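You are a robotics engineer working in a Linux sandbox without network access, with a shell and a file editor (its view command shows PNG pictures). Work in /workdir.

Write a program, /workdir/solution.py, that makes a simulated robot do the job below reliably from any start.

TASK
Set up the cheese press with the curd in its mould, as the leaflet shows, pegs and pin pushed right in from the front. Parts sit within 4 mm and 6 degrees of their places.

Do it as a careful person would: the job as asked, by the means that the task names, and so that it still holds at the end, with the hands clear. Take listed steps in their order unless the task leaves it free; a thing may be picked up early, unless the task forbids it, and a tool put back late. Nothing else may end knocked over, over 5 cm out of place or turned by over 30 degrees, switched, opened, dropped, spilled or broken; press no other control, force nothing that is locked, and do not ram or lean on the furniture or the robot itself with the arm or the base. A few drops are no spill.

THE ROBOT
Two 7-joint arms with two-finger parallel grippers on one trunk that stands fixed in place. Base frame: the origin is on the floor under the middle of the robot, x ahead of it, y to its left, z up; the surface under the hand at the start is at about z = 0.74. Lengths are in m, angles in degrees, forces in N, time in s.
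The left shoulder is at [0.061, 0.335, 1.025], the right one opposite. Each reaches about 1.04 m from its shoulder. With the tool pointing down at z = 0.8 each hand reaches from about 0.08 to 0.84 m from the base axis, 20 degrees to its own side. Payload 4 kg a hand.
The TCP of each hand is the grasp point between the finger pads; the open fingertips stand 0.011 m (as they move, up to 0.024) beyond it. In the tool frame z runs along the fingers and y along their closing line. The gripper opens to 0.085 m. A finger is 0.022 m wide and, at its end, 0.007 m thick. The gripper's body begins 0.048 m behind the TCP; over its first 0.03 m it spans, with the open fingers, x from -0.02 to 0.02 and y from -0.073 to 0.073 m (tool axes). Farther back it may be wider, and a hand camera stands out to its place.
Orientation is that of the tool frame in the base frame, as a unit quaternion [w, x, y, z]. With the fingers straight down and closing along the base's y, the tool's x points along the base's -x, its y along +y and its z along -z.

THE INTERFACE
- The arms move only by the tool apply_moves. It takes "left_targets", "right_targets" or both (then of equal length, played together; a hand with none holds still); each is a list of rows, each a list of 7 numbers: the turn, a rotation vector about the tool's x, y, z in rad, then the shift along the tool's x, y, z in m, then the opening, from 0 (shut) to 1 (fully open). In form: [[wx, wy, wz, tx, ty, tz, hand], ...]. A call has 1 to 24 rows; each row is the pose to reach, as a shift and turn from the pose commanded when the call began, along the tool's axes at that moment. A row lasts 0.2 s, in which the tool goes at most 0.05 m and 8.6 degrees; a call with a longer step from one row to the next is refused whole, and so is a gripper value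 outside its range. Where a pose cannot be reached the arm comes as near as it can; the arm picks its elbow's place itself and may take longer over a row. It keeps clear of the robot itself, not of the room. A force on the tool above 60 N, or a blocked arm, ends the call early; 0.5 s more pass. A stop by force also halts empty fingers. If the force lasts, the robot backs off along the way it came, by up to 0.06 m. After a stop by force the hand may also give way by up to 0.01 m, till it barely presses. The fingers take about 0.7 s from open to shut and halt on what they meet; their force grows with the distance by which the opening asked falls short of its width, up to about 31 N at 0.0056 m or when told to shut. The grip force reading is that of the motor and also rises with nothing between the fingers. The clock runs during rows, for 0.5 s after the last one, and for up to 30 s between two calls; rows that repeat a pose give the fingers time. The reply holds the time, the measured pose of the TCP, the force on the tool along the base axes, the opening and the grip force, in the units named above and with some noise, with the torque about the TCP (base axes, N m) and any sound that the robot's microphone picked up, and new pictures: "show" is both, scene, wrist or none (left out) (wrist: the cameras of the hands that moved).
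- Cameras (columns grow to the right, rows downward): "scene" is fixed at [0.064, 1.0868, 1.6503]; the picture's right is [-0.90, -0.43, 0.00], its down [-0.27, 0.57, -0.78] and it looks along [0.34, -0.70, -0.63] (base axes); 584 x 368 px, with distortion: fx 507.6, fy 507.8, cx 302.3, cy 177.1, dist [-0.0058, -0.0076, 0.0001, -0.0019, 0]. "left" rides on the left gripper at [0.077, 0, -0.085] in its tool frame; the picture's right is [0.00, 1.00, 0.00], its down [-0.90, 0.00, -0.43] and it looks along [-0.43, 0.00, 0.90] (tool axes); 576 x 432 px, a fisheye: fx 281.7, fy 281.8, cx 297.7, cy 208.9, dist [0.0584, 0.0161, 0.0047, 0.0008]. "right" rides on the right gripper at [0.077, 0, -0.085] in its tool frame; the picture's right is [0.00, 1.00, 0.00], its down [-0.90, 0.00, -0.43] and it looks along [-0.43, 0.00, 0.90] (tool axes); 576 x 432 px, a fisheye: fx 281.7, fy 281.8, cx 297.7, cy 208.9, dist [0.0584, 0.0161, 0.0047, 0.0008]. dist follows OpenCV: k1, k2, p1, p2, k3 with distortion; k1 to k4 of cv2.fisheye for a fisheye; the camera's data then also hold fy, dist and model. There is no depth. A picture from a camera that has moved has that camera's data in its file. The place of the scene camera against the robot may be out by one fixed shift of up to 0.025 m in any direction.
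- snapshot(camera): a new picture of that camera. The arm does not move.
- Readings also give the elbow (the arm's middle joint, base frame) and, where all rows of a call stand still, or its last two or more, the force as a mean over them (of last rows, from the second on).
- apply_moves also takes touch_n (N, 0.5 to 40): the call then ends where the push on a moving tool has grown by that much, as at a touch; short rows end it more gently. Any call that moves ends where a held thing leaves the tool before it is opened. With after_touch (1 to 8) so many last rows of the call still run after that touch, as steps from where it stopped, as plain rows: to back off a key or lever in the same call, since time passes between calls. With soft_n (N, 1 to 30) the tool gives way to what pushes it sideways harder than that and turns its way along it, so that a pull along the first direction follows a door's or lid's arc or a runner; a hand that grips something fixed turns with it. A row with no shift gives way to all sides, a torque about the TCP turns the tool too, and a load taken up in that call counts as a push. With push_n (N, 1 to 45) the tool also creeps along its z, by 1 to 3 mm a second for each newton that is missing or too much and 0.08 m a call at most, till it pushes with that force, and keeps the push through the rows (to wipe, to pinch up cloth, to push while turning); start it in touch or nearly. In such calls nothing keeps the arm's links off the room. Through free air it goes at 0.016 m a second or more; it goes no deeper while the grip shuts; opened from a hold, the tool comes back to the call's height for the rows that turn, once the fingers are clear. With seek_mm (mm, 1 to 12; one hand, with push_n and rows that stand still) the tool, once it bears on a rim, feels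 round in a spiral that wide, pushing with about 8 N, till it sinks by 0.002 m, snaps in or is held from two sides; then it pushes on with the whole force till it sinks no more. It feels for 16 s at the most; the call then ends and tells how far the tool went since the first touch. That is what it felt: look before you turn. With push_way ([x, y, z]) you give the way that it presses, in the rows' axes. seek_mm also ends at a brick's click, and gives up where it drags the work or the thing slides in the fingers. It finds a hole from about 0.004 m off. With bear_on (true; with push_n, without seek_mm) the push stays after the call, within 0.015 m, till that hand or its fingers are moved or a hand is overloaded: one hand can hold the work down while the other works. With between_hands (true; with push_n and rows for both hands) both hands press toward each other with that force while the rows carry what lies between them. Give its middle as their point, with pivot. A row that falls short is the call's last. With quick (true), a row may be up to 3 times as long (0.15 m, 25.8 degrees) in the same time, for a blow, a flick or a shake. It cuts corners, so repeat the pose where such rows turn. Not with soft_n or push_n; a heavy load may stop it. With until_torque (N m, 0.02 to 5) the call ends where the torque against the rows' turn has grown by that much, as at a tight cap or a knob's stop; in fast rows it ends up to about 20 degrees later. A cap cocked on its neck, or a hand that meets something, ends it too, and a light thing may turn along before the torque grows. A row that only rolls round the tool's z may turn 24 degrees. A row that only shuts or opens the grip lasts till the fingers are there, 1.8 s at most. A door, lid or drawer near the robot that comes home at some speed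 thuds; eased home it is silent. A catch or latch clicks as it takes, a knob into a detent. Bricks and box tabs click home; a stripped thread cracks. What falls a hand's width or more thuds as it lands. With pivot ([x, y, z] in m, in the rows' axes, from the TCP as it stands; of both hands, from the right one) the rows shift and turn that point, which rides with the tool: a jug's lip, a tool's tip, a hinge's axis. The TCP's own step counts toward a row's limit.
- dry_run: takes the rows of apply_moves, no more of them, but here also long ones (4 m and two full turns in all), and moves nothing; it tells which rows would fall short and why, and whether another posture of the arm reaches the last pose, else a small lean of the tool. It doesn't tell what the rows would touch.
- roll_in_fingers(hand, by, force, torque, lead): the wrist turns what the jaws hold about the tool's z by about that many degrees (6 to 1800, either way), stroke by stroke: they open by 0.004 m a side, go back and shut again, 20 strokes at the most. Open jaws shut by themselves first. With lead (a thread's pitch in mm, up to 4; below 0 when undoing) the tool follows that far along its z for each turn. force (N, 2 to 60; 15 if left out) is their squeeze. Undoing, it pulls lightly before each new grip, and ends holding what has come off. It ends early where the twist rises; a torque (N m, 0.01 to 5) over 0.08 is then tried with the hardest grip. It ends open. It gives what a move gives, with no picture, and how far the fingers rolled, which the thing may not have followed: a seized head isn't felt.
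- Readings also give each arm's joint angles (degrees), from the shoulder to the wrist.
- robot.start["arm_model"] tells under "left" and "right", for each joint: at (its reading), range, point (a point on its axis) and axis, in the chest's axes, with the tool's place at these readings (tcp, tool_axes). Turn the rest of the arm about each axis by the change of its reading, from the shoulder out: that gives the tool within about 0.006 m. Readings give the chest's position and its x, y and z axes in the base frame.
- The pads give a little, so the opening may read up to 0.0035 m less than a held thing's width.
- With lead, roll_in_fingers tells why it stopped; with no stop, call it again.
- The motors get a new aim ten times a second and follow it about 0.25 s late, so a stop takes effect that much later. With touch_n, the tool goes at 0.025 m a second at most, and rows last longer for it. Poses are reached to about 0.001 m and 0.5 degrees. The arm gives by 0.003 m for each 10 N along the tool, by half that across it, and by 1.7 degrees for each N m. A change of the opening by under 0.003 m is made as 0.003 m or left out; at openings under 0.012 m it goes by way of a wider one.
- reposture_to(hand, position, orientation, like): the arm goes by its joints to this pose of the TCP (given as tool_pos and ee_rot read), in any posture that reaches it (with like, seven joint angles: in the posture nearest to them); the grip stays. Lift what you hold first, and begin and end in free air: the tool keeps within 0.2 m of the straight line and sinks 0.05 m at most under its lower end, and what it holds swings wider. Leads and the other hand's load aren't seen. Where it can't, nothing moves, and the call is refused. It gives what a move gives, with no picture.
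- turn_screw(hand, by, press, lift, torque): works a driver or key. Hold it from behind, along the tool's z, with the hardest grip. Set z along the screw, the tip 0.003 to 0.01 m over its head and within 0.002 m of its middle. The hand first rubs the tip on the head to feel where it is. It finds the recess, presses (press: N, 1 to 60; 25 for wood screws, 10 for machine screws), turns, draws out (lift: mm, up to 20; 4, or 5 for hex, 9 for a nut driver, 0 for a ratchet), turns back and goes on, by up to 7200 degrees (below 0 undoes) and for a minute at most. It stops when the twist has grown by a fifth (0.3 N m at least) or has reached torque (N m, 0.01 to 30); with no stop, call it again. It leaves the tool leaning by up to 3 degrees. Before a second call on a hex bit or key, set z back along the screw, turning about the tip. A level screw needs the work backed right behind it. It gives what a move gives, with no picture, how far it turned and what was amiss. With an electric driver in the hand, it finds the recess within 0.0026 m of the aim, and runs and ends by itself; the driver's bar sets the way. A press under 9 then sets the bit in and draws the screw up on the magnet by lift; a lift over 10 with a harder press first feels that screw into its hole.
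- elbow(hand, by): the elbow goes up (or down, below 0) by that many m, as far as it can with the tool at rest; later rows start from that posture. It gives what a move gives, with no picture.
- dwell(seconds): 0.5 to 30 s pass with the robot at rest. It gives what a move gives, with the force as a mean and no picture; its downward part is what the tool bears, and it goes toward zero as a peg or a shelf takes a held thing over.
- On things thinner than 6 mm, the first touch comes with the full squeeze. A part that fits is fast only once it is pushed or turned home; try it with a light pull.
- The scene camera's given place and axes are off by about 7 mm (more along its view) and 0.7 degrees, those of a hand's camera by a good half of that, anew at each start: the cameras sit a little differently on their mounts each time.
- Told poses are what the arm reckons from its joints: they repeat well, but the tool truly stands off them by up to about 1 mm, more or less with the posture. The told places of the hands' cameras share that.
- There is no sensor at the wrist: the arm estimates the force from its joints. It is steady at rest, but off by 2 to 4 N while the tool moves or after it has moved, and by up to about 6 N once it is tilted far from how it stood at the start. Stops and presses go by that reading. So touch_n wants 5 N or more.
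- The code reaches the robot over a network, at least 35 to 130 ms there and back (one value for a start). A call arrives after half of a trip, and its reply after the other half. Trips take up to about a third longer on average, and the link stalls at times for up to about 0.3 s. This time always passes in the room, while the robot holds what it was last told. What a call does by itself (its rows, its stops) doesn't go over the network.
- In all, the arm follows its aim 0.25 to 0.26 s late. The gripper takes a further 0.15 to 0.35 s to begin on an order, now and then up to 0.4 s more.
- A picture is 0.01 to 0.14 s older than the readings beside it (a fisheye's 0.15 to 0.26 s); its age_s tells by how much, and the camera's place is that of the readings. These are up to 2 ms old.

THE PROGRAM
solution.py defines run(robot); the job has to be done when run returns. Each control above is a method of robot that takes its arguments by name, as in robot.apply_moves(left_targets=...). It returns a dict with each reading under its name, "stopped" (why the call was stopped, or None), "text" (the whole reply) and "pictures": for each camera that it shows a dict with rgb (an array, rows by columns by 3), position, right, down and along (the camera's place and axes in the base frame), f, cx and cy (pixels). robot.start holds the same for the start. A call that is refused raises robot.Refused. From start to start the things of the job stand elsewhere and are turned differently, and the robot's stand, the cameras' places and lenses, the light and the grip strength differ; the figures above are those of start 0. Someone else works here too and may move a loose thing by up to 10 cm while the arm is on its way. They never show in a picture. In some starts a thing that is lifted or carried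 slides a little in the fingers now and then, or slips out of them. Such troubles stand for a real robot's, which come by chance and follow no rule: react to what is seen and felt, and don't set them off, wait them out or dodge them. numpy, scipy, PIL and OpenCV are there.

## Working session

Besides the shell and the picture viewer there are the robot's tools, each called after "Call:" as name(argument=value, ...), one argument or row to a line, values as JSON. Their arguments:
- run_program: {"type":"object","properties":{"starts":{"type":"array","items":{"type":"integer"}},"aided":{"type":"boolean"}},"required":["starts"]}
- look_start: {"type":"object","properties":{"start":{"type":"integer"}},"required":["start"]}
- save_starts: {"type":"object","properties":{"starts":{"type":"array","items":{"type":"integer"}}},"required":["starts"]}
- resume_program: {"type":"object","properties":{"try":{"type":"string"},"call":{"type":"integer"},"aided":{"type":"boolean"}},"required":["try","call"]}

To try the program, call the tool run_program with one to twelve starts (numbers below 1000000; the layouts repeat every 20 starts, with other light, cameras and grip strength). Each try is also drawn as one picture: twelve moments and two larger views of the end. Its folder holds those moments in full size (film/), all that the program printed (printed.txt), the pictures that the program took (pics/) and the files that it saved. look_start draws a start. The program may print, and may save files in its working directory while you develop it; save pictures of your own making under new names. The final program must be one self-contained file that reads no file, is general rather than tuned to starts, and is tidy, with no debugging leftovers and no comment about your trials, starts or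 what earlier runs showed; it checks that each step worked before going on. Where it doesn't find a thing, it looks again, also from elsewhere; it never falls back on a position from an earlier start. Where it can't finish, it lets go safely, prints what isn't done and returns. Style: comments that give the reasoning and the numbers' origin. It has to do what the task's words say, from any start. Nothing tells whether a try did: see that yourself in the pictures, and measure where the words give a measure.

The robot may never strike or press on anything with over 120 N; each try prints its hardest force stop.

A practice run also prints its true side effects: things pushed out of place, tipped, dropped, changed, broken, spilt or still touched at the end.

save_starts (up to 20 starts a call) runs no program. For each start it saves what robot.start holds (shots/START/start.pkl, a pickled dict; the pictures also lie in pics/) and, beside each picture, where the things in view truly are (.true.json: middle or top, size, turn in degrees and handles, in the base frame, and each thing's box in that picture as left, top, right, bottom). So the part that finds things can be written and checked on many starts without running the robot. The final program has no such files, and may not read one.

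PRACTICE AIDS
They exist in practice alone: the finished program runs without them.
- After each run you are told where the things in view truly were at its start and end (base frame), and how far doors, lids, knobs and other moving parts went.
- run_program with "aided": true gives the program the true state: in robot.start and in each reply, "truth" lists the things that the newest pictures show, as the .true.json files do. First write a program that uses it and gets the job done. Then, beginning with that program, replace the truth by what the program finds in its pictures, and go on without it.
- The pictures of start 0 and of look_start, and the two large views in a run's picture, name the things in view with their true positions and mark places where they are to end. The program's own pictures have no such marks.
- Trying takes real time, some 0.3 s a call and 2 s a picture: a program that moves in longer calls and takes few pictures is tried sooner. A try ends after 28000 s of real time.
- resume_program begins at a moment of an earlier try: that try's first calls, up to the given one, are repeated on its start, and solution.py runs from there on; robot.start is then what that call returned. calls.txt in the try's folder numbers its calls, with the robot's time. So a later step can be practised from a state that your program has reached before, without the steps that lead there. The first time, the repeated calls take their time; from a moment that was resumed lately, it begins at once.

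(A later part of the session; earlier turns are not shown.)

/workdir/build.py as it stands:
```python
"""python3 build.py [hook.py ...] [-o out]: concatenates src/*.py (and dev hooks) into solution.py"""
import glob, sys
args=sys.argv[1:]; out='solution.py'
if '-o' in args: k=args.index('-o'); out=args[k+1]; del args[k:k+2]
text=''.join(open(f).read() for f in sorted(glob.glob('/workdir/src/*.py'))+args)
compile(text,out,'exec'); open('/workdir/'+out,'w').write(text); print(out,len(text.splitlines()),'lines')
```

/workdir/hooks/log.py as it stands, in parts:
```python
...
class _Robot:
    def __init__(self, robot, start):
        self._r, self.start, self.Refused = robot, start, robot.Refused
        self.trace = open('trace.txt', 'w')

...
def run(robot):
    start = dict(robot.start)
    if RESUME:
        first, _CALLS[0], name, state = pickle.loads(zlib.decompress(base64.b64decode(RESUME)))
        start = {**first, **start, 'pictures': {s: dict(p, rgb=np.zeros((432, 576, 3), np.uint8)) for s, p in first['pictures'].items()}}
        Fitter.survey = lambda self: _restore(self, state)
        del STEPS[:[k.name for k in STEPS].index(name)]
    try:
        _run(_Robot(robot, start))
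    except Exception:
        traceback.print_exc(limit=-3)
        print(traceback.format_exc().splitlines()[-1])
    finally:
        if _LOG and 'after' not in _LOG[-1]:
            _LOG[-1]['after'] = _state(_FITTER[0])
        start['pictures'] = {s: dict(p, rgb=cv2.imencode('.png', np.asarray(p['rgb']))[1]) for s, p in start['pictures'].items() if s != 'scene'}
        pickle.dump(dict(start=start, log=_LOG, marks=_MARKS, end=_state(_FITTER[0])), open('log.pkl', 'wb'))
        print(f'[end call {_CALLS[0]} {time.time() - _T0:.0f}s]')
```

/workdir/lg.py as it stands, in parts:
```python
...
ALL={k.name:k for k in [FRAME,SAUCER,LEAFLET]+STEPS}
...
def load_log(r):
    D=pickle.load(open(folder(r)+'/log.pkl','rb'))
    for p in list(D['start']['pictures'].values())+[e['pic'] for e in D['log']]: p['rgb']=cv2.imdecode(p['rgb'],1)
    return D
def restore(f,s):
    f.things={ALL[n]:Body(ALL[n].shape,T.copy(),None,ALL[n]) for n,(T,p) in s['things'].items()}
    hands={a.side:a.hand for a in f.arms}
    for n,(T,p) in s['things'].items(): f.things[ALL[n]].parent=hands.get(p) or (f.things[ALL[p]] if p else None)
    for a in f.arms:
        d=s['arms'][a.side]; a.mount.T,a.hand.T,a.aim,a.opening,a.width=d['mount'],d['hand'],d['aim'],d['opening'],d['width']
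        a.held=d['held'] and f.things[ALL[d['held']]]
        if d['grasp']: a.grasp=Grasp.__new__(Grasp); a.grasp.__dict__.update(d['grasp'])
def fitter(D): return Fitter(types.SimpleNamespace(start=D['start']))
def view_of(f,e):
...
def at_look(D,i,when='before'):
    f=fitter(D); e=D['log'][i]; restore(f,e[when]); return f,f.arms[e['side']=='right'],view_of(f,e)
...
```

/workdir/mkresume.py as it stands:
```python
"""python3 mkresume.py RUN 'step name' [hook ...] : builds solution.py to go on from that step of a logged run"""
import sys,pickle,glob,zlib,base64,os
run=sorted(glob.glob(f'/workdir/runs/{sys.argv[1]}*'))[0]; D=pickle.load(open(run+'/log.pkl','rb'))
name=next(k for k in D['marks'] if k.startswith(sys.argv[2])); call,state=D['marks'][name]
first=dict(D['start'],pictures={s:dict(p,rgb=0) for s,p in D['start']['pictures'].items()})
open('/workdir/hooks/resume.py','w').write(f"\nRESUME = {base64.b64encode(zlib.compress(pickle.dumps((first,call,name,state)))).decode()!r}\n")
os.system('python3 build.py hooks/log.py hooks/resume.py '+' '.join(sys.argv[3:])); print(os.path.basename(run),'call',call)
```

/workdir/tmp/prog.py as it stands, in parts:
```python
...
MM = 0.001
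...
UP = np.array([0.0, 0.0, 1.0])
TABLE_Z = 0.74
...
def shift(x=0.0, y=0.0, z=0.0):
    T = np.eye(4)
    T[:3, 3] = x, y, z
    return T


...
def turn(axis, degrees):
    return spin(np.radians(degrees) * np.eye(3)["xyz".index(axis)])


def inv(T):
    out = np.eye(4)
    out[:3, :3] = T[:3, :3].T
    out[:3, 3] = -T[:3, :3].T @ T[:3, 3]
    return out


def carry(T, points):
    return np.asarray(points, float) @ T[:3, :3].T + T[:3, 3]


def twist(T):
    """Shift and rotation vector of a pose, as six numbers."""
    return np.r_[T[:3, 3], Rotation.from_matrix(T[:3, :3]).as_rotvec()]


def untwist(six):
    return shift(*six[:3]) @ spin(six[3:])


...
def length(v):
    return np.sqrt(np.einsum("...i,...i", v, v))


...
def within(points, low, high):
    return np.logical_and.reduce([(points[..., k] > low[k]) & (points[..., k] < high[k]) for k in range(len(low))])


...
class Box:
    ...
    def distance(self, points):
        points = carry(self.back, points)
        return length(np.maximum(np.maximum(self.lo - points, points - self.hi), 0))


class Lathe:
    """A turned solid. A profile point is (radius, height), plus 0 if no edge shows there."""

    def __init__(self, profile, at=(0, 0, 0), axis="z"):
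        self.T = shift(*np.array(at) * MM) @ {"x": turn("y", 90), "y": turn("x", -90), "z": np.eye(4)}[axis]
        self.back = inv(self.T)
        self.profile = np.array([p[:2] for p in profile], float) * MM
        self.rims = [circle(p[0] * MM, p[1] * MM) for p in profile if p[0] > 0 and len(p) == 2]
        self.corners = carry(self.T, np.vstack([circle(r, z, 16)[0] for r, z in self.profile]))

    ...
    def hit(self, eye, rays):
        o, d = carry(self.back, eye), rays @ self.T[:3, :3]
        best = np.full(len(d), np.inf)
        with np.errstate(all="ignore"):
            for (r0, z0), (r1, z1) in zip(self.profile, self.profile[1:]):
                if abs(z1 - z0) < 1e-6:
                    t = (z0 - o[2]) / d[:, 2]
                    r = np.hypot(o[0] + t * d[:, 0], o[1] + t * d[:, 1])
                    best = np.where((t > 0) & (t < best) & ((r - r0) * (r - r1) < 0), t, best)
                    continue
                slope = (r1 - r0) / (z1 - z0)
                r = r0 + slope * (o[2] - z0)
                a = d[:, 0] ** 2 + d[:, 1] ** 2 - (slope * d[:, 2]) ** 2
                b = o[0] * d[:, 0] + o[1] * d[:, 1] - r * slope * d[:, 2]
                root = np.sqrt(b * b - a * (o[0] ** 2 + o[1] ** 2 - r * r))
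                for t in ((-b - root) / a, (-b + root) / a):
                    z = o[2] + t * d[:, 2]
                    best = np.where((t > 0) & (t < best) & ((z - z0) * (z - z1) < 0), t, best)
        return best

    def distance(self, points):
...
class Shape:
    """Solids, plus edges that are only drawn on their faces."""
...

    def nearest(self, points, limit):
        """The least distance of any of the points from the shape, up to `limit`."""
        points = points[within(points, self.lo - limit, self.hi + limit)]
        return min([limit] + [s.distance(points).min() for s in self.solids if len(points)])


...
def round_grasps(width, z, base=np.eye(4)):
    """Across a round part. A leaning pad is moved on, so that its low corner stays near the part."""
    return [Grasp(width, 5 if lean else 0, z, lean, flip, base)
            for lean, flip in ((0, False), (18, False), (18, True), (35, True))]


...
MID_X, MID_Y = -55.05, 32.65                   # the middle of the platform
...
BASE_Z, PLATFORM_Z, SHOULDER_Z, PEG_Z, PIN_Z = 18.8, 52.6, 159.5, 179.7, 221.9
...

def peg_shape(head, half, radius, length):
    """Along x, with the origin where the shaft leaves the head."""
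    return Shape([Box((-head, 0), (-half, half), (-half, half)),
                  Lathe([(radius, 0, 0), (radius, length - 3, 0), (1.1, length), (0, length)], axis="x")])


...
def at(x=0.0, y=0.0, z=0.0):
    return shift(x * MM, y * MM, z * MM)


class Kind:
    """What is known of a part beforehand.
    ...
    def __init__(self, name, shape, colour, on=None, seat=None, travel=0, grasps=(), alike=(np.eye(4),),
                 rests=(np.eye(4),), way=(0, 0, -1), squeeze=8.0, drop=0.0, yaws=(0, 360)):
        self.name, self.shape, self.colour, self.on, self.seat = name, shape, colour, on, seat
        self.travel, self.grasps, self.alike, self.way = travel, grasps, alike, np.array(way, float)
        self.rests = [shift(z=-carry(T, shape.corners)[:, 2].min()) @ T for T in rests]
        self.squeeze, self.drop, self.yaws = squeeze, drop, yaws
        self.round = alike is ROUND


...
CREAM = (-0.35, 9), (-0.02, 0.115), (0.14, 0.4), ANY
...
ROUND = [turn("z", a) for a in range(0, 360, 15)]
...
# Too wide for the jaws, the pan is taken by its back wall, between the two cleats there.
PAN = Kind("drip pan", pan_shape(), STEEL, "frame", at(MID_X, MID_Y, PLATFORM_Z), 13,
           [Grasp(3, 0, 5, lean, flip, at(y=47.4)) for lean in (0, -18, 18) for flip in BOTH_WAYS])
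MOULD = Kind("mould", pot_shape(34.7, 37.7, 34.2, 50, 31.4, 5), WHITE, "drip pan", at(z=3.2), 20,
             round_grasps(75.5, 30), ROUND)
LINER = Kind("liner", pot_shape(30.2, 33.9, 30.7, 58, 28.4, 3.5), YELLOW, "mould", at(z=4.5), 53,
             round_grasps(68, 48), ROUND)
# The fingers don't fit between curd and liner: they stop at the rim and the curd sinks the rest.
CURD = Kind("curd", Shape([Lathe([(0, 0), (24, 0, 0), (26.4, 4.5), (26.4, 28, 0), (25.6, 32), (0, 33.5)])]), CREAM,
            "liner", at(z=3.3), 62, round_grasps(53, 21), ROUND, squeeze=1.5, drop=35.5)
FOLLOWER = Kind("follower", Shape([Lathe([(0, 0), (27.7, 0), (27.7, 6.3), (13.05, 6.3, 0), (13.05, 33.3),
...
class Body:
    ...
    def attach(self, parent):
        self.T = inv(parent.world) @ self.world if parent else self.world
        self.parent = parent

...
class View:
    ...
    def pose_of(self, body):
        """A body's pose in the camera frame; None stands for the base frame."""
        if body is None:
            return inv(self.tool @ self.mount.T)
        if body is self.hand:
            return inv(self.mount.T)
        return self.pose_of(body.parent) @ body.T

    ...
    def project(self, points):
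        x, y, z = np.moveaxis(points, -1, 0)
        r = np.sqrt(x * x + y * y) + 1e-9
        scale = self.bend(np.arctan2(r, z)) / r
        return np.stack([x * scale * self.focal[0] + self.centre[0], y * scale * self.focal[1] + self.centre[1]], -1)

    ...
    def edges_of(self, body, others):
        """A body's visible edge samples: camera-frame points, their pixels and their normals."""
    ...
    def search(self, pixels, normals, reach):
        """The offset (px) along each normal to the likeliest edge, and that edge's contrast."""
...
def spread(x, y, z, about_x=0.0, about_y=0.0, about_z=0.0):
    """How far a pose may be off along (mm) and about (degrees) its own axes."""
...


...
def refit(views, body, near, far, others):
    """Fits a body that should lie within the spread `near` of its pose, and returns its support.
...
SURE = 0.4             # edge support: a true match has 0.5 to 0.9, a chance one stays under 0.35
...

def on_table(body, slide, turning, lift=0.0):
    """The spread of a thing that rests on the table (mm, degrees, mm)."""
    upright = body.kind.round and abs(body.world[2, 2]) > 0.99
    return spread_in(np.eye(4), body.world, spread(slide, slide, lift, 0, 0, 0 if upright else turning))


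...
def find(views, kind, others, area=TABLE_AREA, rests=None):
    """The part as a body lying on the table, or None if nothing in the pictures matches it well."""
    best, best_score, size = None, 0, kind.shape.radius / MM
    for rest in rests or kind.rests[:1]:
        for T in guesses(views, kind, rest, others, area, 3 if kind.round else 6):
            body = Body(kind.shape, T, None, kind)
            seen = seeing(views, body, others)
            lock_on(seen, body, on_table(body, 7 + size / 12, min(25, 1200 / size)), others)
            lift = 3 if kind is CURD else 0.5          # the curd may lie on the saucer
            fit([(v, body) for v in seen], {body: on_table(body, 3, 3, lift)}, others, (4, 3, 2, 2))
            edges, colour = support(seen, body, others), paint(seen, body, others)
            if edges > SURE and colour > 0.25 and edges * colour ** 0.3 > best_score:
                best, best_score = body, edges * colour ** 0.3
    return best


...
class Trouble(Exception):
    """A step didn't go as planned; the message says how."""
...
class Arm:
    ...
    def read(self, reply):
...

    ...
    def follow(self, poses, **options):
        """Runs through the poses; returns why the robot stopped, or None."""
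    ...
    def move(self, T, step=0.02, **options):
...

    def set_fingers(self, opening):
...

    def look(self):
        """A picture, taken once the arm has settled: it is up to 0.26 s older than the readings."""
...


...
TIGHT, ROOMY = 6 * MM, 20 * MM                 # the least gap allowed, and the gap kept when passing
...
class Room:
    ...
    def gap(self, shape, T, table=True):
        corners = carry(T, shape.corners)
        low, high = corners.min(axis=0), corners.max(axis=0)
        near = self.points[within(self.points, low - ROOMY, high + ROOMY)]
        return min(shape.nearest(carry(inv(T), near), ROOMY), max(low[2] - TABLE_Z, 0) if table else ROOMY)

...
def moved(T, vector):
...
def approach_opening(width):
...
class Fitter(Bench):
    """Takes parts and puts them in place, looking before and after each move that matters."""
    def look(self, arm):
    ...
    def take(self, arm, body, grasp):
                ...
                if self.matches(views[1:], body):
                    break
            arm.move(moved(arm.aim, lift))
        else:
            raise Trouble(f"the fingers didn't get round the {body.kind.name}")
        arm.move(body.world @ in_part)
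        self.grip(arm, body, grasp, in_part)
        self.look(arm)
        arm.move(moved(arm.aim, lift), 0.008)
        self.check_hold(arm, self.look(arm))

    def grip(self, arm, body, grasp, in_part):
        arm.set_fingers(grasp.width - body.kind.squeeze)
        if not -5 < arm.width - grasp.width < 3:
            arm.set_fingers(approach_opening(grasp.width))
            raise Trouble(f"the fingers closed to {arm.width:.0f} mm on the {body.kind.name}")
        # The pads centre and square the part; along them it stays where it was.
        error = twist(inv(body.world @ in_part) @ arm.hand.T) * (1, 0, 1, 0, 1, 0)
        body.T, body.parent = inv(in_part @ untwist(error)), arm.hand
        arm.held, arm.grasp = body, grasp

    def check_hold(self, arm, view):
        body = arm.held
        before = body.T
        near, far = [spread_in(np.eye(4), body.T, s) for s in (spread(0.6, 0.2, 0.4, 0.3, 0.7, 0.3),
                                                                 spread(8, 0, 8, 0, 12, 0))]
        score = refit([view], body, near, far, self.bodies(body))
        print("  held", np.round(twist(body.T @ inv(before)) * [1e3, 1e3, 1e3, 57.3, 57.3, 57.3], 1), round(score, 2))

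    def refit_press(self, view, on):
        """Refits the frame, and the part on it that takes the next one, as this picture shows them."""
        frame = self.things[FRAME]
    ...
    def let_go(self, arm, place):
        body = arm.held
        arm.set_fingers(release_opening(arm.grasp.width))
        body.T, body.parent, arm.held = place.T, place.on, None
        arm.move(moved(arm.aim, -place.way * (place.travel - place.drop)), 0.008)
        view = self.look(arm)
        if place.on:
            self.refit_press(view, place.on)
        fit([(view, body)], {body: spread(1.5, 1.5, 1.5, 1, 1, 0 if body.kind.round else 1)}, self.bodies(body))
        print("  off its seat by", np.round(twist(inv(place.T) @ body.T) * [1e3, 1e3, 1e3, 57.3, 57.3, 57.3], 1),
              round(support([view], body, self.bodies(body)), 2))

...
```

View /workdir/tmp/a.png

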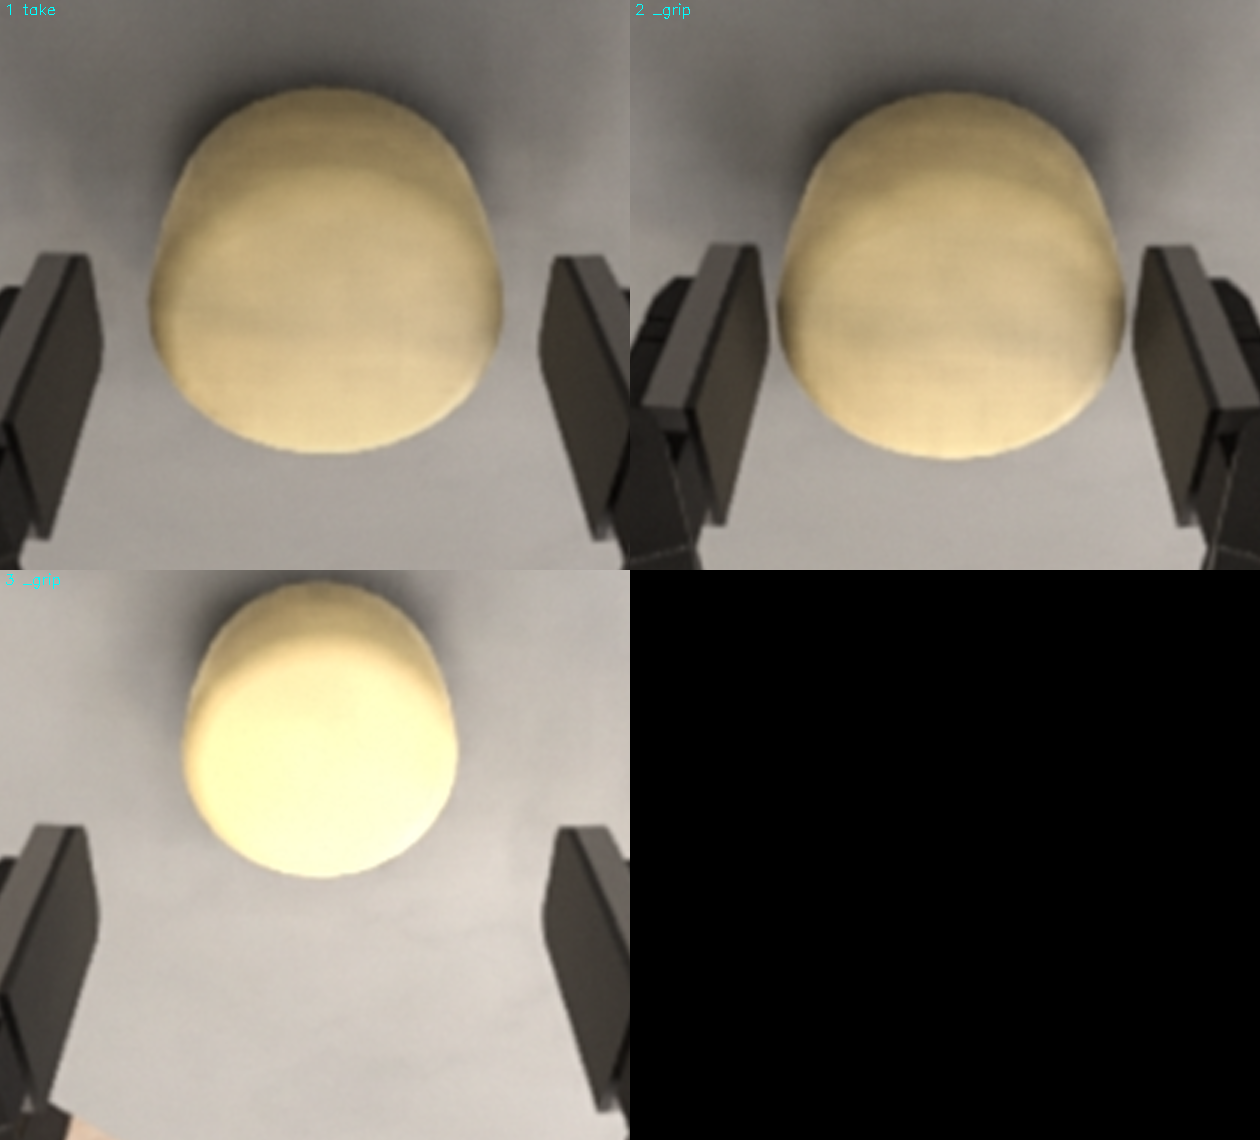

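```bash
cd /workdir && python3 lg.py 015 2 3 4 5 6 7 8 9 10 11 -s 2 -c 190,160,410,370 -r
```

```text
(no output)
```

View /workdir/tmp/a.png

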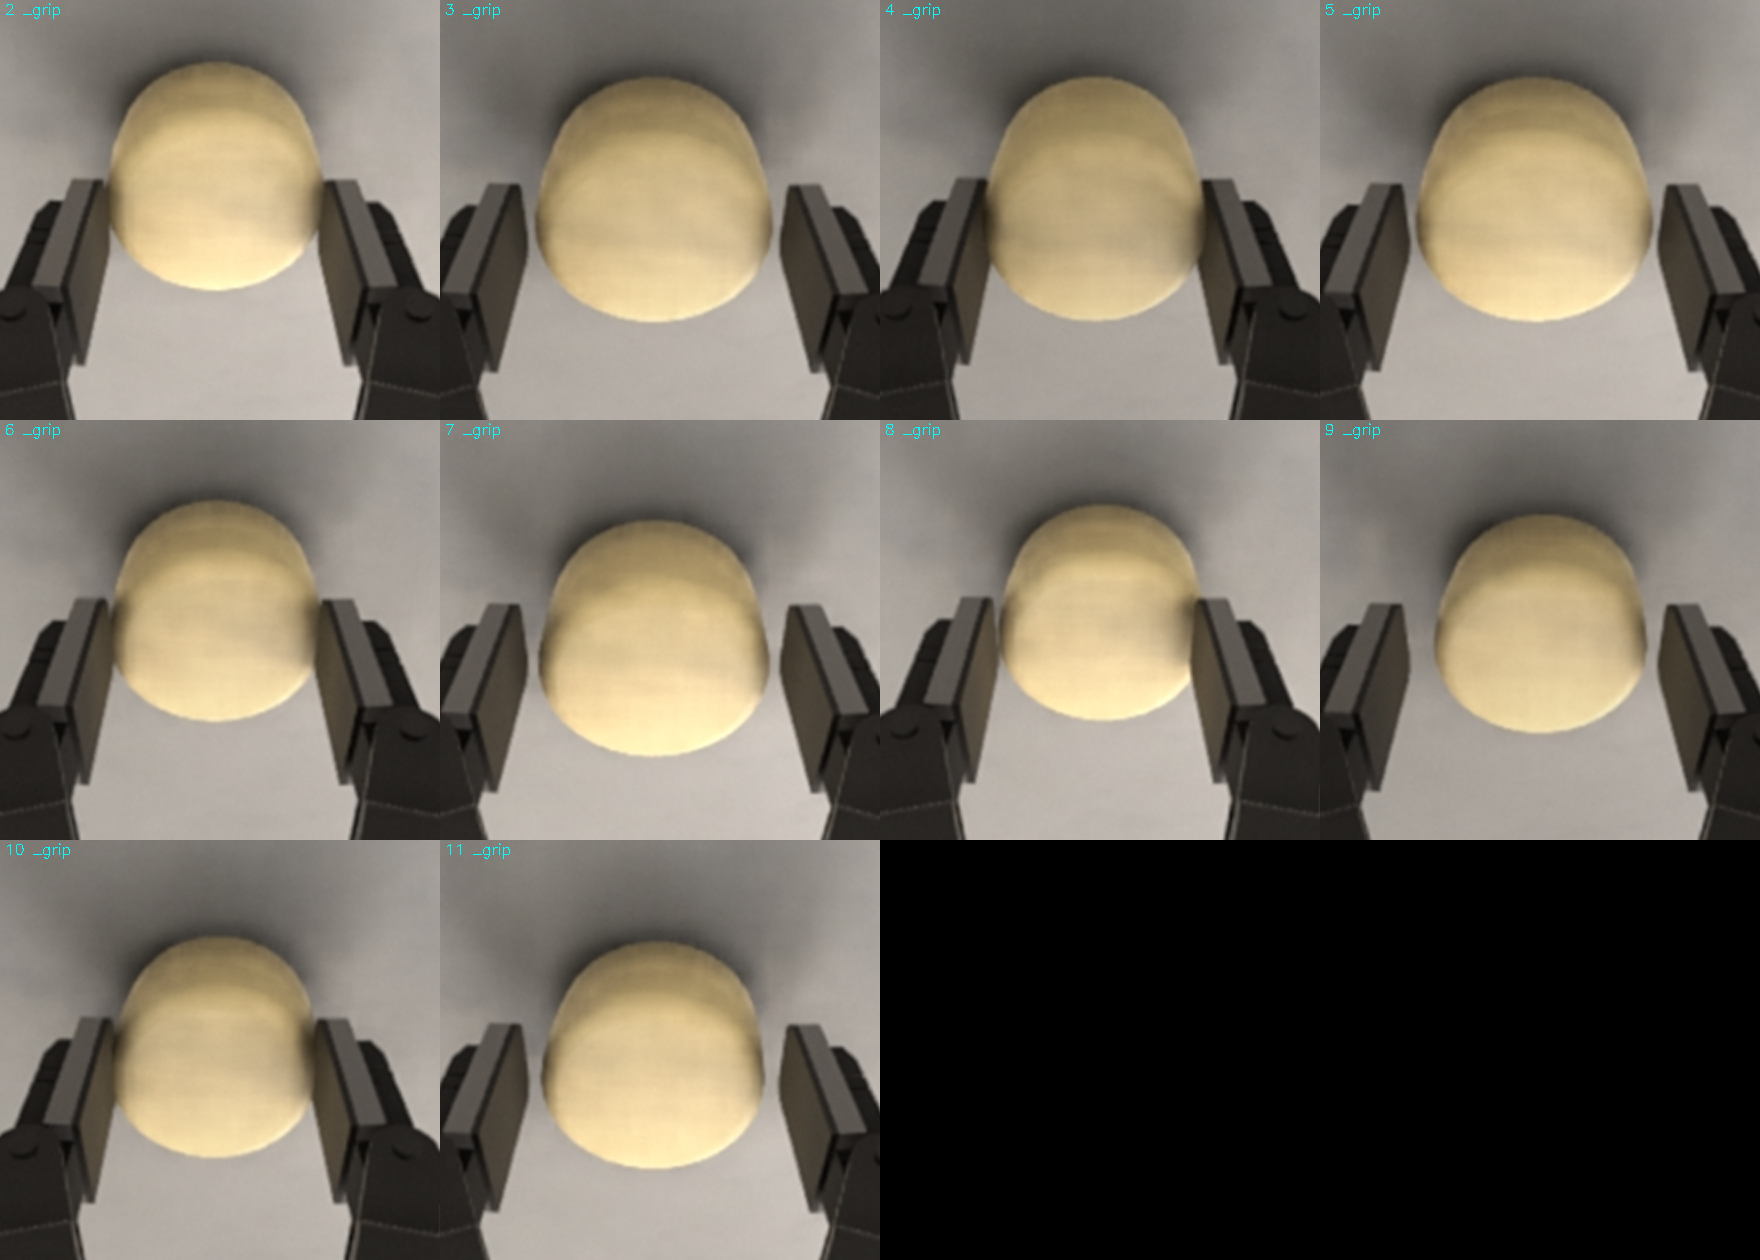

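```bash
cd /workdir && cat > hooks/curd.py <<'EOF'
X = 47.5
def _grip(self, arm, body, grasp, in_part):
    T = arm.aim
    def tell(tag):
        v = self.look(arm)
        print(tag, arm.width, arm.reply[arm.side + '_grasp_force'], arm.hand.T[:3, 3] * 1e3, [{k: t[k] for k in t if k not in ('name', 'box')} for t in arm.reply.get('truth', []) if t['name'] == 'curd round'])
    tell('before')
    arm.set_fingers(X); print(arm.width, arm.reply[arm.side + '_grasp_force'])
    tell('gripped')
    st = arm.move(moved(T, UP * 0.008), 0.004)
    tell('lifted ' + str(st))
    st = arm.follow([moved(T, (0, 0.03 * k, 0.008)) for k in (-1, -2, -3, -3, -2, -1, 0)])
    tell('carried ' + str(st))
    arm.robot.dwell(seconds=15)
    tell('waited')
    arm.move(moved(T, UP * 0.003), 0.004)
    arm.set_fingers(69)
    arm.move(T)
    tell('released')
    arm.robot.dwell(seconds=5)
    tell('later')
    arm.move(moved(arm.aim, UP * 0.04))
    raise Trouble('done')
Fitter.grip = _grip
EOF
python3 mkresume.py 012 curd hooks/curd.py
```

```text
solution.py 1526 lines
012_start0 call 125
```

Call:
resume_program(
  try="012_start0",
  call=125,
  aided=true,
)

```text
start 0: the program ran to its end; ended at 286 s after 24 calls; force stops 0; side effects: none; picture: runs/016_start0/film.png
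truly, at the start (base frame, m): cheese press frame middle [0.475, 0.019, 0.858], turned -89.0 degrees; whey cup middle [0.323, 0.235, 0.755], turned 8.0 degrees; drip pan middle [0.35, 0.38, 0.748], turned -86.0 degrees; cheese mould middle [0.621, 0.49, 0.765], turned -99.0 degrees; mould liner middle [0.58, 0.265, 0.769], turned 130.0 degrees; curd round middle [0.461, 0.533, 0.757], turned -132.0 degrees; mould follower middle [0.557, -0.198, 0.757], turned -173.0 degrees; guide bar middle [0.361, -0.341, 0.748], turned 98.0 degrees; locking peg middle [0.424, -0.178, 0.747], turned -97.0 degrees; locking peg middle [0.456, -0.222, 0.747], turned -68.0 degrees; plunger middle [0.577, -0.267, 0.781], turned -113.0 degrees; press lever middle [0.32, -0.039, 0.772], turned -96.0 degrees; pivot pin middle [0.51, -0.332, 0.747], turned -120.0 degrees; large press weight middle [0.595, -0.353, 0.748], turned 118.0 degrees; small press weight middle [0.658, -0.125, 0.747], turned -50.0 degrees; curd saucer middle [0.47, 0.305, 0.744], turned -90.0 degrees
truly, at the end (base frame, m): cheese press frame middle [0.475, 0.019, 0.858], turned -89.0 degrees; whey cup middle [0.415, 0.072, 0.775], turned 10.0 degrees; drip pan middle [0.491, 0.074, 0.802], turned -89.0 degrees; cheese mould middle [0.506, 0.074, 0.823], turned -55.0 degrees; mould liner middle [0.506, 0.074, 0.831], turned 131.0 degrees; curd round middle [0.477, 0.509, 0.757], turned -159.0 degrees; mould follower middle [0.557, -0.198, 0.757], turned -173.0 degrees; guide bar middle [0.361, -0.341, 0.748], turned 98.0 degrees; locking peg middle [0.424, -0.178, 0.747], turned -97.0 degrees; locking peg middle [0.456, -0.222, 0.747], turned -68.0 degrees; plunger middle [0.577, -0.267, 0.781], turned -113.0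 degrees; press lever middle [0.32, -0.039, 0.772], turned -96.0 degrees; pivot pin middle [0.51, -0.332, 0.747], turned -120.0 degrees; large press weight middle [0.595, -0.353, 0.748], turned 118.0 degrees; small press weight middle [0.658, -0.125, 0.747], turned -50.0 degrees; curd saucer middle [0.47, 0.305, 0.744], turned -90.0 degrees
[curd call 125 2s]
curd: left 0 1.6
before 69.1 0.0 [459.1 533.3 780.5] [{'centre': [0.461, 0.533, 0.757], 'size': [0.054, 0.054, 0.034], 'yaw': -132.0, 'tilt': 0, 'foot_top_z': [0.74, 0.774]}]
48.0 1.4
gripped 48.0 1.8 [459.3 533.1 780.9] [{'centre': [0.46, 0.533, 0.757], 'size': [0.054, 0.054, 0.034], 'yaw': -132.0, 'tilt': 0, 'foot_top_z': [0.74, 0.774]}]
lifted None 48.0 1.1 [460.2 533.2 787.2] [{'centre': [0.461, 0.533, 0.763], 'size': [0.054, 0.054, 0.034], 'yaw': -132.0, 'tilt': 0, 'foot_top_z': [0.746, 0.781]}]
carried stopped in row 7 (left hand): the held thing left the tool; the commanded pose is now the measured one 47.300000000000004 0.1 [459.1 533.6 788.7] [{'centre': [0.475, 0.509, 0.757], 'size': [0.054, 0.054, 0.034], 'yaw': -160.0, 'tilt': 0, 'foot_top_z': [0.74, 0.774]}]
waited 47.300000000000004 0.1 [459.1 533.6 788.7] [{'centre': [0.475, 0.509, 0.757], 'size': [0.054, 0.054, 0.034], 'yaw': -160.0, 'tilt': 0, 'foot_top_z': [0.74, 0.774]}]
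released 69.6 0.0 [459.8 533.5 780.4] [{'centre': [0.477, 0.509, 0.757], 'size': [0.054, 0.054, 0.034], 'yaw': -159.0, 'tilt': 0, 'foot_top_z': [0.74, 0.774]}]
later 69.6 0.1 [459.8 533.5 780.3] [{'centre': [0.477, 0.509, 0.757], 'size': [0.054, 0.054, 0.034], 'yaw': -159.0, 'tilt': 0, 'foot_top_z': [0.74, 0.774]}]
Traceback (most recent call last):
  File "solution.py", line 1372, in fit_part
    self.take(arm, body, grasp)
    ~~~~~~~~~^^^^^^^^^^^^^^^^^^
  File "solution.py", line 1235, in take
    self.grip(arm, body, grasp, in_part)
    ~~~~~~~~~^^^^^^^^^^^^^^^^^^^^^^^^^^^
  File "solution.py", line 1525, in _grip
    raise Trouble('done')
<run_path>.Trouble: done
<run_path>.Trouble: done
[end call 149 46s]
```

```bash
cd /workdir && sed -i 's/^X = .*/X = 45/; s/\[{k: t\[k\] for k in t if k not in (.name., .box.)} for/[(t["size"], t["foot_top_z"]) for/; s/    raise Trouble(.done.)/    raise SystemExit/' hooks/curd.py && sed -i 's/    except Exception:/    except SystemExit:\n        pass\n    except Exception:/; s/traceback.print_exc(limit=-3)/print(" < ".join(f"{f.name}:{f.lineno}" for f in traceback.extract_tb(__import__("sys").exc_info()[2])[::-1]))/' hooks/log.py && python3 mkresume.py 012 curd hooks/curd.py
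```

```text
solution.py 1528 lines
012_start0 call 125
```

Call:
resume_program(
  try="012_start0",
  call=125,
  aided=true,
)

```text
start 0: the program ran to its end; ended at 286 s after 24 calls; force stops 0; side effects: none; picture: runs/017_start0/film.png
truly, at the start (base frame, m): cheese press frame middle [0.475, 0.019, 0.858], turned -89.0 degrees; whey cup middle [0.323, 0.235, 0.755], turned 8.0 degrees; drip pan middle [0.35, 0.38, 0.748], turned -86.0 degrees; cheese mould middle [0.621, 0.49, 0.765], turned -99.0 degrees; mould liner middle [0.58, 0.265, 0.769], turned 130.0 degrees; curd round middle [0.461, 0.533, 0.757], turned -132.0 degrees; mould follower middle [0.557, -0.198, 0.757], turned -173.0 degrees; guide bar middle [0.361, -0.341, 0.748], turned 98.0 degrees; locking peg middle [0.424, -0.178, 0.747], turned -97.0 degrees; locking peg middle [0.456, -0.222, 0.747], turned -68.0 degrees; plunger middle [0.577, -0.267, 0.781], turned -113.0 degrees; press lever middle [0.32, -0.039, 0.772], turned -96.0 degrees; pivot pin middle [0.51, -0.332, 0.747], turned -120.0 degrees; large press weight middle [0.595, -0.353, 0.748], turned 118.0 degrees; small press weight middle [0.658, -0.125, 0.747], turned -50.0 degrees; curd saucer middle [0.47, 0.305, 0.744], turned -90.0 degrees
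truly, at the end (base frame, m): cheese press frame middle [0.475, 0.019, 0.858], turned -89.0 degrees; whey cup middle [0.415, 0.072, 0.775], turned 10.0 degrees; drip pan middle [0.491, 0.074, 0.802], turned -89.0 degrees; cheese mould middle [0.506, 0.074, 0.823], turned -55.0 degrees; mould liner middle [0.506, 0.074, 0.831], turned 131.0 degrees; curd round middle [0.462, 0.533, 0.757], turned -130.0 degrees; mould follower middle [0.557, -0.198, 0.757], turned -173.0 degrees; guide bar middle [0.361, -0.341, 0.748], turned 98.0 degrees; locking peg middle [0.424, -0.178, 0.747], turned -97.0 degrees; locking peg middle [0.456, -0.222, 0.747], turned -68.0 degrees; plunger middle [0.577, -0.267, 0.781], turned -113.0 degrees; press lever middle [0.32, -0.039, 0.772], turned -96.0 degrees; pivot pin middle [0.51, -0.332, 0.747], turned -120.0 degrees; large press weight middle [0.595, -0.353, 0.748], turned 118.0 degrees; small press weight middle [0.658, -0.125, 0.747], turned -50.0 degrees; curd saucer middle [0.47, 0.305, 0.744], turned -90.0 degrees
[curd call 125 2s]
curd: left 0 1.6
before 69.6 0.0 [459.9 533.4 780.9] [([0.054, 0.054, 0.034], [0.74, 0.774])]
44.4 4.3
gripped 44.4 4.8 [460.5 534.  781.7] [([0.054, 0.054, 0.034], [0.74, 0.774])]
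lifted None 43.9 4.1 [459.4 532.6 786.8] [([0.054, 0.054, 0.034], [0.745, 0.779])]
carried None 43.9 4.4 [459.7 532.9 788.7] [([0.054, 0.054, 0.034], [0.747, 0.781])]
waited 43.9 4.3 [459.7 532.9 788.7] [([0.054, 0.054, 0.034], [0.747, 0.781])]
released 68.9 0.0 [460.9 533.4 780.2] [([0.054, 0.054, 0.034], [0.74, 0.774])]
later 68.9 0.0 [460.8 533.4 780.2] [([0.054, 0.054, 0.034], [0.74, 0.774])]
[end call 149 57s]
```

```bash
cd /workdir && sed -i 's/^X = .*/X = 42.5/' hooks/curd.py && python3 mkresume.py 012 curd hooks/curd.py
```

```text
solution.py 1528 lines
012_start0 call 125
```

Call:
resume_program(
  try="012_start0",
  call=125,
  aided=true,
)

```text
start 0: the program ran to its end; ended at 286 s after 24 calls; force stops 0; side effects: none; picture: runs/018_start0/film.png
truly, at the start (base frame, m): cheese press frame middle [0.475, 0.019, 0.858], turned -89.0 degrees; whey cup middle [0.323, 0.235, 0.755], turned 8.0 degrees; drip pan middle [0.35, 0.38, 0.748], turned -86.0 degrees; cheese mould middle [0.621, 0.49, 0.765], turned -99.0 degrees; mould liner middle [0.58, 0.265, 0.769], turned 130.0 degrees; curd round middle [0.461, 0.533, 0.757], turned -132.0 degrees; mould follower middle [0.557, -0.198, 0.757], turned -173.0 degrees; guide bar middle [0.361, -0.341, 0.748], turned 98.0 degrees; locking peg middle [0.424, -0.178, 0.747], turned -97.0 degrees; locking peg middle [0.456, -0.222, 0.747], turned -68.0 degrees; plunger middle [0.577, -0.267, 0.781], turned -113.0 degrees; press lever middle [0.32, -0.039, 0.772], turned -96.0 degrees; pivot pin middle [0.51, -0.332, 0.747], turned -120.0 degrees; large press weight middle [0.595, -0.353, 0.748], turned 118.0 degrees; small press weight middle [0.658, -0.125, 0.747],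 turned -50.0 degrees; curd saucer middle [0.47, 0.305, 0.744], turned -90.0 degrees
truly, at the end (base frame, m): cheese press frame middle [0.475, 0.019, 0.858], turned -89.0 degrees; whey cup middle [0.415, 0.072, 0.775], turned 10.0 degrees; drip pan middle [0.491, 0.074, 0.802], turned -89.0 degrees; cheese mould middle [0.506, 0.074, 0.823], turned -55.0 degrees; mould liner middle [0.506, 0.074, 0.831], turned 131.0 degrees; curd round middle [0.461, 0.533, 0.757], turned -131.0 degrees; mould follower middle [0.557, -0.198, 0.757], turned -173.0 degrees; guide bar middle [0.361, -0.341, 0.748], turned 98.0 degrees; locking peg middle [0.424, -0.178, 0.747], turned -97.0 degrees; locking peg middle [0.456, -0.222, 0.747], turned -68.0 degrees; plunger middle [0.577, -0.267, 0.781], turned -113.0 degrees; press lever middle [0.32, -0.039, 0.772], turned -96.0 degrees; pivot pin middle [0.51, -0.332, 0.747], turned -120.0 degrees; large press weight middle [0.595, -0.353, 0.748], turned 118.0 degrees; small press weight middle [0.658, -0.125, 0.747], turned -50.0 degrees; curd saucer middle [0.47, 0.305, 0.744], turned -90.0 degrees
[curd call 125 2s]
curd: left 0 1.6
before 69.1 0.0 [460.3 533.1 780. ] [([0.054, 0.054, 0.034], [0.74, 0.774])]
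43.9 4.4
gripped 44.4 5.2 [460.4 533.1 781.2] [([0.054, 0.054, 0.034], [0.74, 0.774])]
lifted None 43.9 4.4 [459.7 534.2 787.4] [([0.054, 0.054, 0.034], [0.746, 0.781])]
carried None 43.9 4.6 [459.2 532.3 788.9] [([0.054, 0.054, 0.034], [0.747, 0.782])]
waited 43.9 3.7 [459.1 532.3 788.9] [([0.054, 0.054, 0.034], [0.747, 0.782])]
released 68.9 0.2 [460.5 533.3 780. ] [([0.054, 0.054, 0.034], [0.74, 0.774])]
later 68.9 0.1 [460.5 533.2 780. ] [([0.054, 0.054, 0.034], [0.74, 0.774])]
[end call 149 53s]
```

```bash
cd /workdir && cat > tmp/t12.py <<'EOF'
from lg import *
for run in sys.argv[1:]:
    D=load_log(run); out=[]
    for i,e in enumerate(D['log']):
        if e['reply']['left_grip_width']<0.055: continue
        f,a,v=at_look(D,i); b=f.things[CURD]; b.attach(None)
        refit([v],b,spread(2,2,.01),spread(30,30,0),[])
        pts,uv,n=v.edges_of(b,[]); off,con=v.search(uv,n,6); c=v.project(carry(v.pose_of(b),b.shape.middle))
        side=(abs(n[:,0])>0.9)&(con>4); sg=np.sign(((uv-c)*n).sum(1)); mm=off*sg*length(pts)/281*1e3
        out.append(round(float(np.median(mm[side&(uv[:,0]>c[0])])+np.median(mm[side&(uv[:,0]<c[0])])),1))
    print(run,out)
EOF
export OMP_NUM_THREADS=1 OPENBLAS_NUM_THREADS=1; PYTHONPATH=$PYTHONPATH:/workdir python3 tmp/t12.py 013 014 017 018; sed -i 's/^X = .*/X = 40.5/' hooks/curd.py && python3 mkresume.py 012 curd hooks/curd.py
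```

```text
013 [0.5, 0.4, -0.3, -0.2]
014 [0.6, 0.6, -3.4]
017 [0.6, 0.5, 0.6, 0.5, 0.6]
018 [0.5, 0.4, 0.5, 0.6, 0.6]
solution.py 1528 lines
012_start0 call 125
```

Call:
resume_program(
  try="012_start0",
  call=125,
  aided=true,
)

```text
start 0: the program ran to its end; ended at 287 s after 24 calls; force stops 0; side effects: none; picture: runs/019_start0/film.png
truly, at the start (base frame, m): cheese press frame middle [0.475, 0.019, 0.858], turned -89.0 degrees; whey cup middle [0.323, 0.235, 0.755], turned 8.0 degrees; drip pan middle [0.35, 0.38, 0.748], turned -86.0 degrees; cheese mould middle [0.621, 0.49, 0.765], turned -99.0 degrees; mould liner middle [0.58, 0.265, 0.769], turned 130.0 degrees; curd round middle [0.461, 0.533, 0.757], turned -132.0 degrees; mould follower middle [0.557, -0.198, 0.757], turned -173.0 degrees; guide bar middle [0.361, -0.341, 0.748], turned 98.0 degrees; locking peg middle [0.424, -0.178, 0.747], turned -97.0 degrees; locking peg middle [0.456, -0.222, 0.747], turned -68.0 degrees; plunger middle [0.577, -0.267, 0.781], turned -113.0 degrees; press lever middle [0.32, -0.039, 0.772], turned -96.0 degrees; pivot pin middle [0.51, -0.332, 0.747], turned -120.0 degrees; large press weight middle [0.595, -0.353, 0.748], turned 118.0 degrees; small press weight middle [0.658, -0.125, 0.747], turned -50.0 degrees; curd saucer middle [0.47, 0.305, 0.744], turned -90.0 degrees
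truly, at the end (base frame, m): cheese press frame middle [0.475, 0.019, 0.858], turned -89.0 degrees; whey cup middle [0.415, 0.072, 0.775], turned 10.0 degrees; drip pan middle [0.491, 0.074, 0.802], turned -89.0 degrees; cheese mould middle [0.506, 0.074, 0.823], turned -55.0 degrees; mould liner middle [0.506, 0.074, 0.831], turned 131.0 degrees; curd round middle [0.46, 0.533, 0.757], turned -130.0 degrees; mould follower middle [0.557, -0.198, 0.757], turned -173.0 degrees; guide bar middle [0.361, -0.341, 0.748], turned 98.0 degrees; locking peg middle [0.424, -0.178, 0.747], turned -97.0 degrees; locking peg middle [0.456, -0.222, 0.747], turned -68.0 degrees; plunger middle [0.577, -0.267, 0.781], turned -113.0 degrees; press lever middle [0.32, -0.039, 0.772], turned -96.0 degrees; pivot pin middle [0.51, -0.332, 0.747], turned -120.0 degrees; large press weight middle [0.595, -0.353, 0.748], turned 118.0 degrees; small press weight middle [0.658, -0.125, 0.747], turned -50.0 degrees; curd saucer middle [0.47, 0.305, 0.744], turned -90.0 degrees
[curd call 125 2s]
curd: left 0 1.6
before 69.1 0.0 [460.1 533.3 780.3] [([0.054, 0.054, 0.034], [0.74, 0.774])]
42.0 3.3
gripped 42.0 6.1 [460.5 533.4 781.3] [([0.054, 0.054, 0.034], [0.74, 0.774])]
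lifted None 42.0 5.0 [459.5 533.9 787.6] [([0.054, 0.054, 0.034], [0.746, 0.78])]
carried None 42.0 6.0 [459.9 533.1 788.5] [([0.054, 0.054, 0.034], [0.747, 0.781])]
waited 42.0 5.9 [459.9 533.1 788.5] [([0.054, 0.054, 0.034], [0.747, 0.781])]
released 69.6 0.0 [460. 533. 780.] [([0.054, 0.054, 0.034], [0.74, 0.774])]
later 69.6 0.0 [460. 533. 780.] [([0.054, 0.054, 0.034], [0.74, 0.774])]
[end call 149 60s]
```

```bash
cd /workdir && python3 lg.py 017 2 3 5 -s 3 -c 200,170,400,350
```

```text
(no output)
```

View /workdir/tmp/a.png

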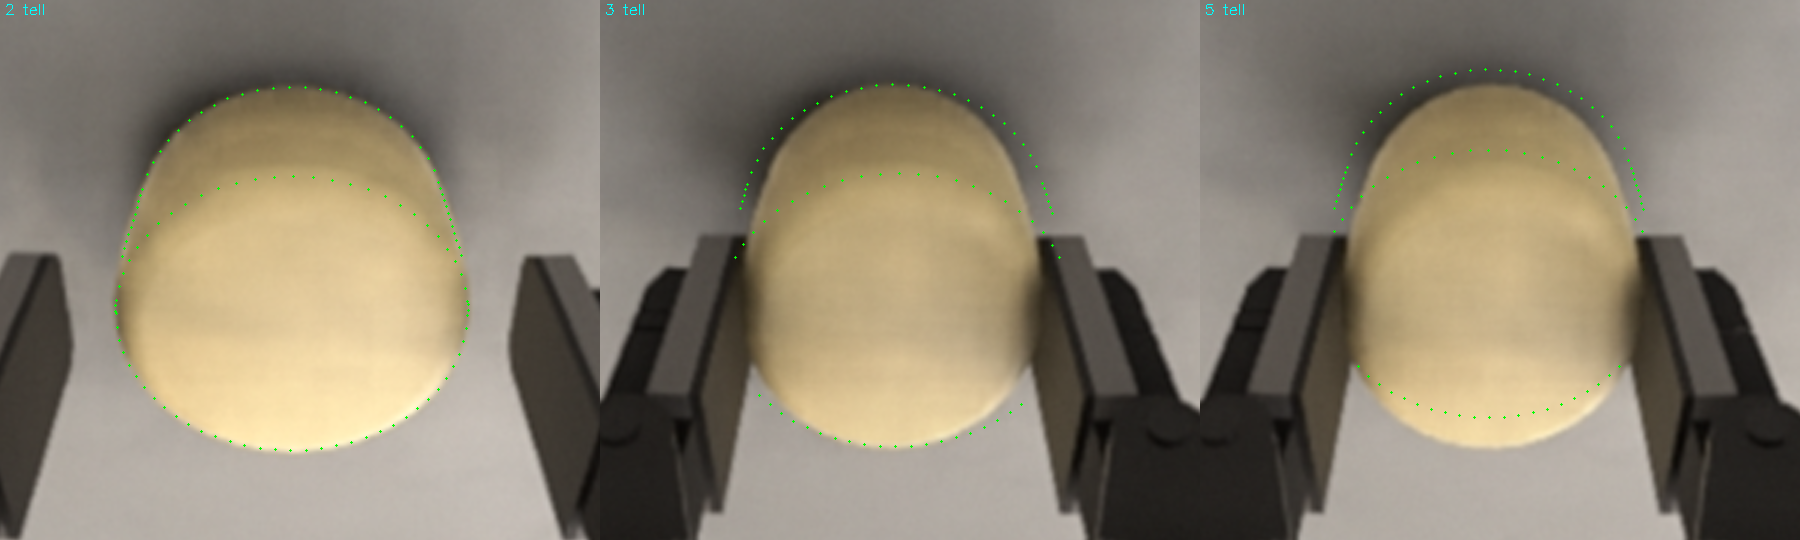

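```bash
cd /workdir && cat > ed.py <<'EOF'
def sub(path, old, new, count=1):
    path='/workdir/src/'+next(f for f in __import__('os').listdir('/workdir/src') if f.startswith(path)) if '/' not in path else path
    s=open(path).read(); assert old in s, (path, old); open(path,'w').write(s.replace(old,new,count))
EOF
python3 - <<'EOF'
from ed import sub
sub('a','''    def __init__(self, profile, at=(0, 0, 0), axis="z"):
        self.T = shift(*np.array(at) * MM) @ {"x": turn("y", 90), "y": turn("x", -90), "z": np.eye(4)}[axis]
        self.back = inv(self.T)
''','''    def __init__(self, profile, at=(0, 0, 0), axis="z", squash=1.0):
        aligned = {"x": turn("y", 90), "y": turn("x", -90), "z": np.eye(4)}[axis]
        self.T = shift(*np.array(at) * MM) @ aligned @ np.diag([1, squash, 1, 1])
        self.back = np.linalg.inv(self.T)
''')
sub('a','o, d = carry(self.back, eye), rays @ self.T[:3, :3]','o, d = carry(self.back, eye), rays @ self.back[:3, :3].T')
sub('a','''    def nearest(self, points, limit):
        """The least distance of any of the points from the shape, up to `limit`."""
        points = points[within(points, self.lo - limit, self.hi + limit)]
        return min([limit] + [s.distance(points).min() for s in self.solids if len(points)])
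''','''    def distances(self, points, limit):
        """The distance of each point from the shape, up to `limit`."""
        near, result = within(points, self.lo - limit, self.hi + limit), np.full(len(points), limit)
        if near.any():
            result[near] = np.min([s.distance(points[near]) for s in self.solids], axis=0).clip(0, limit)
        return result
''')
sub('f','''        return min(shape.nearest(carry(inv(T), near), ROOMY), max(low[2] - TABLE_Z, 0) if table else ROOMY)''',
'''        least = shape.distances(carry(inv(T), near), ROOMY).min(initial=ROOMY)
        return min(least, max(low[2] - TABLE_Z, 0)) if table else least''')
sub('d','''            if edges > SURE and colour > 0.25 and edges * colour ** 0.3 > best_score:''','''            if edges > SURE and colour > 0.25 and edges * colour ** 0.3 > best_score and not clashes(body, others):''')
sub('d','''def on_table(''','''def clashes(body, others):
    """Whether a good part of a body lies inside another one, as when one peg is found twice."""
    skin = carry(body.world, body.shape.skin)
    return any((b.shape.distances(carry(inv(b.world), skin), 2 * MM) < MM).mean() > 0.4 for b in others)


def on_table(''')
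sub('b','''def peg_shape(''','''def curd_shape(width=53.2):
    """The curd is soft: the fingers flatten all of it to their opening."""
    return Shape([Lathe([(0, 0), (24, 0, 0), (26.6, 4.5), (26.6, 28, 0), (25.7, 32), (0, 33.5)], squash=width / 53.2)])


def peg_shape(''')
sub('b','''CURD = Kind("curd", Shape([Lathe([(0, 0), (24, 0, 0), (26.4, 4.5), (26.4, 28, 0), (25.6, 32), (0, 33.5)])]), CREAM,
            "liner", at(z=3.3), 62, round_grasps(53, 21), ROUND, squeeze=1.5, drop=35.5)''',
'''CURD = Kind("curd", curd_shape(), CREAM, "liner", at(z=3.3), 62, round_grasps(53, 22.5), ROUND, drop=36.5)''')
sub('b','squeeze=8.0, drop=0.0','drop=0.0'); sub('b','self.squeeze, self.drop, self.yaws = squeeze, drop, yaws','self.drop, self.yaws = drop, yaws')
sub('b','at(MID_X, MID_Y, PLATFORM_Z), 13','at(MID_X, MID_Y, 53.4), 13')
sub('b','"drip pan", at(z=3.2), 20','"drip pan", at(z=4), 20'); sub('b','"mould", at(z=4.5), 53','"mould", at(z=4.3), 53')
sub('h','''        arm.set_fingers(grasp.width - body.kind.squeeze)
        if not -5 < arm.width - grasp.width < 3:
            arm.set_fingers(approach_opening(grasp.width))
            raise Trouble(f"the fingers closed to {arm.width:.0f} mm on the {body.kind.name}")
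        # The pads centre and square the part; along them it stays where it was.
        error = twist(inv(body.world @ in_part) @ arm.hand.T) * (1, 0, 1, 0, 1, 0)
        body.T, body.parent = inv(in_part @ untwist(error)), arm.hand
''','''        if body.kind is CURD:
            # It pushes back by 0.65 N for each mm under 50.5. It needs 2 N to be carried and
            # keeps a dent from 7 N on; the fingers end up to 1.5 mm off the opening asked.
            for opening in (44.8, 44.2, 43.6):
                arm.set_fingers(opening)
                if arm.width < 46.2:
                    break
                arm.set_fingers(56)
            body.shape = curd_shape(arm.width)
        else:
            arm.set_fingers(grasp.width - 8)           # 5.6 mm short gives the full force
            if not -5 < arm.width - grasp.width < 3:
                width = arm.width
                arm.set_fingers(approach_opening(grasp.width))
                raise Trouble(f"the fingers closed to {width:.0f} mm on the {body.kind.name}")
        # The pads centre and square the part; along them it stays where it was.
        error = twist(inv(body.world @ in_part) @ arm.hand.T) * (1, 0, 1, 0, 1, 0)
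        body.T, body.parent = inv(grasp.T @ untwist(error)), arm.hand
''')
sub('h','''round(score, 2))
''','''round(score, 2))
        if score < 0.3:
            raise Trouble(f"the {body.kind.name} isn't in the hand")
''')
sub('h','''        body.T, body.parent, arm.held = place.T, place.on, None
''','''        body.shape, body.T, body.parent, arm.held = body.kind.shape, place.T, place.on, None
''')
sub('h','''        self.look(arm)
        arm.move(moved(arm.aim, lift), 0.008)''','''        arm.move(moved(arm.aim, lift), 0.008)''')
sub('/workdir/lg.py','''        a.held=d['held'] and f.things[ALL[d['held']]]
''','''        a.held=d['held'] and f.things[ALL[d['held']]]
        if d['held']=='curd': a.held.shape=curd_shape(a.width)
''')
EOF
python3 build.py hooks/log.py
```

```text
solution.py 1528 lines
```

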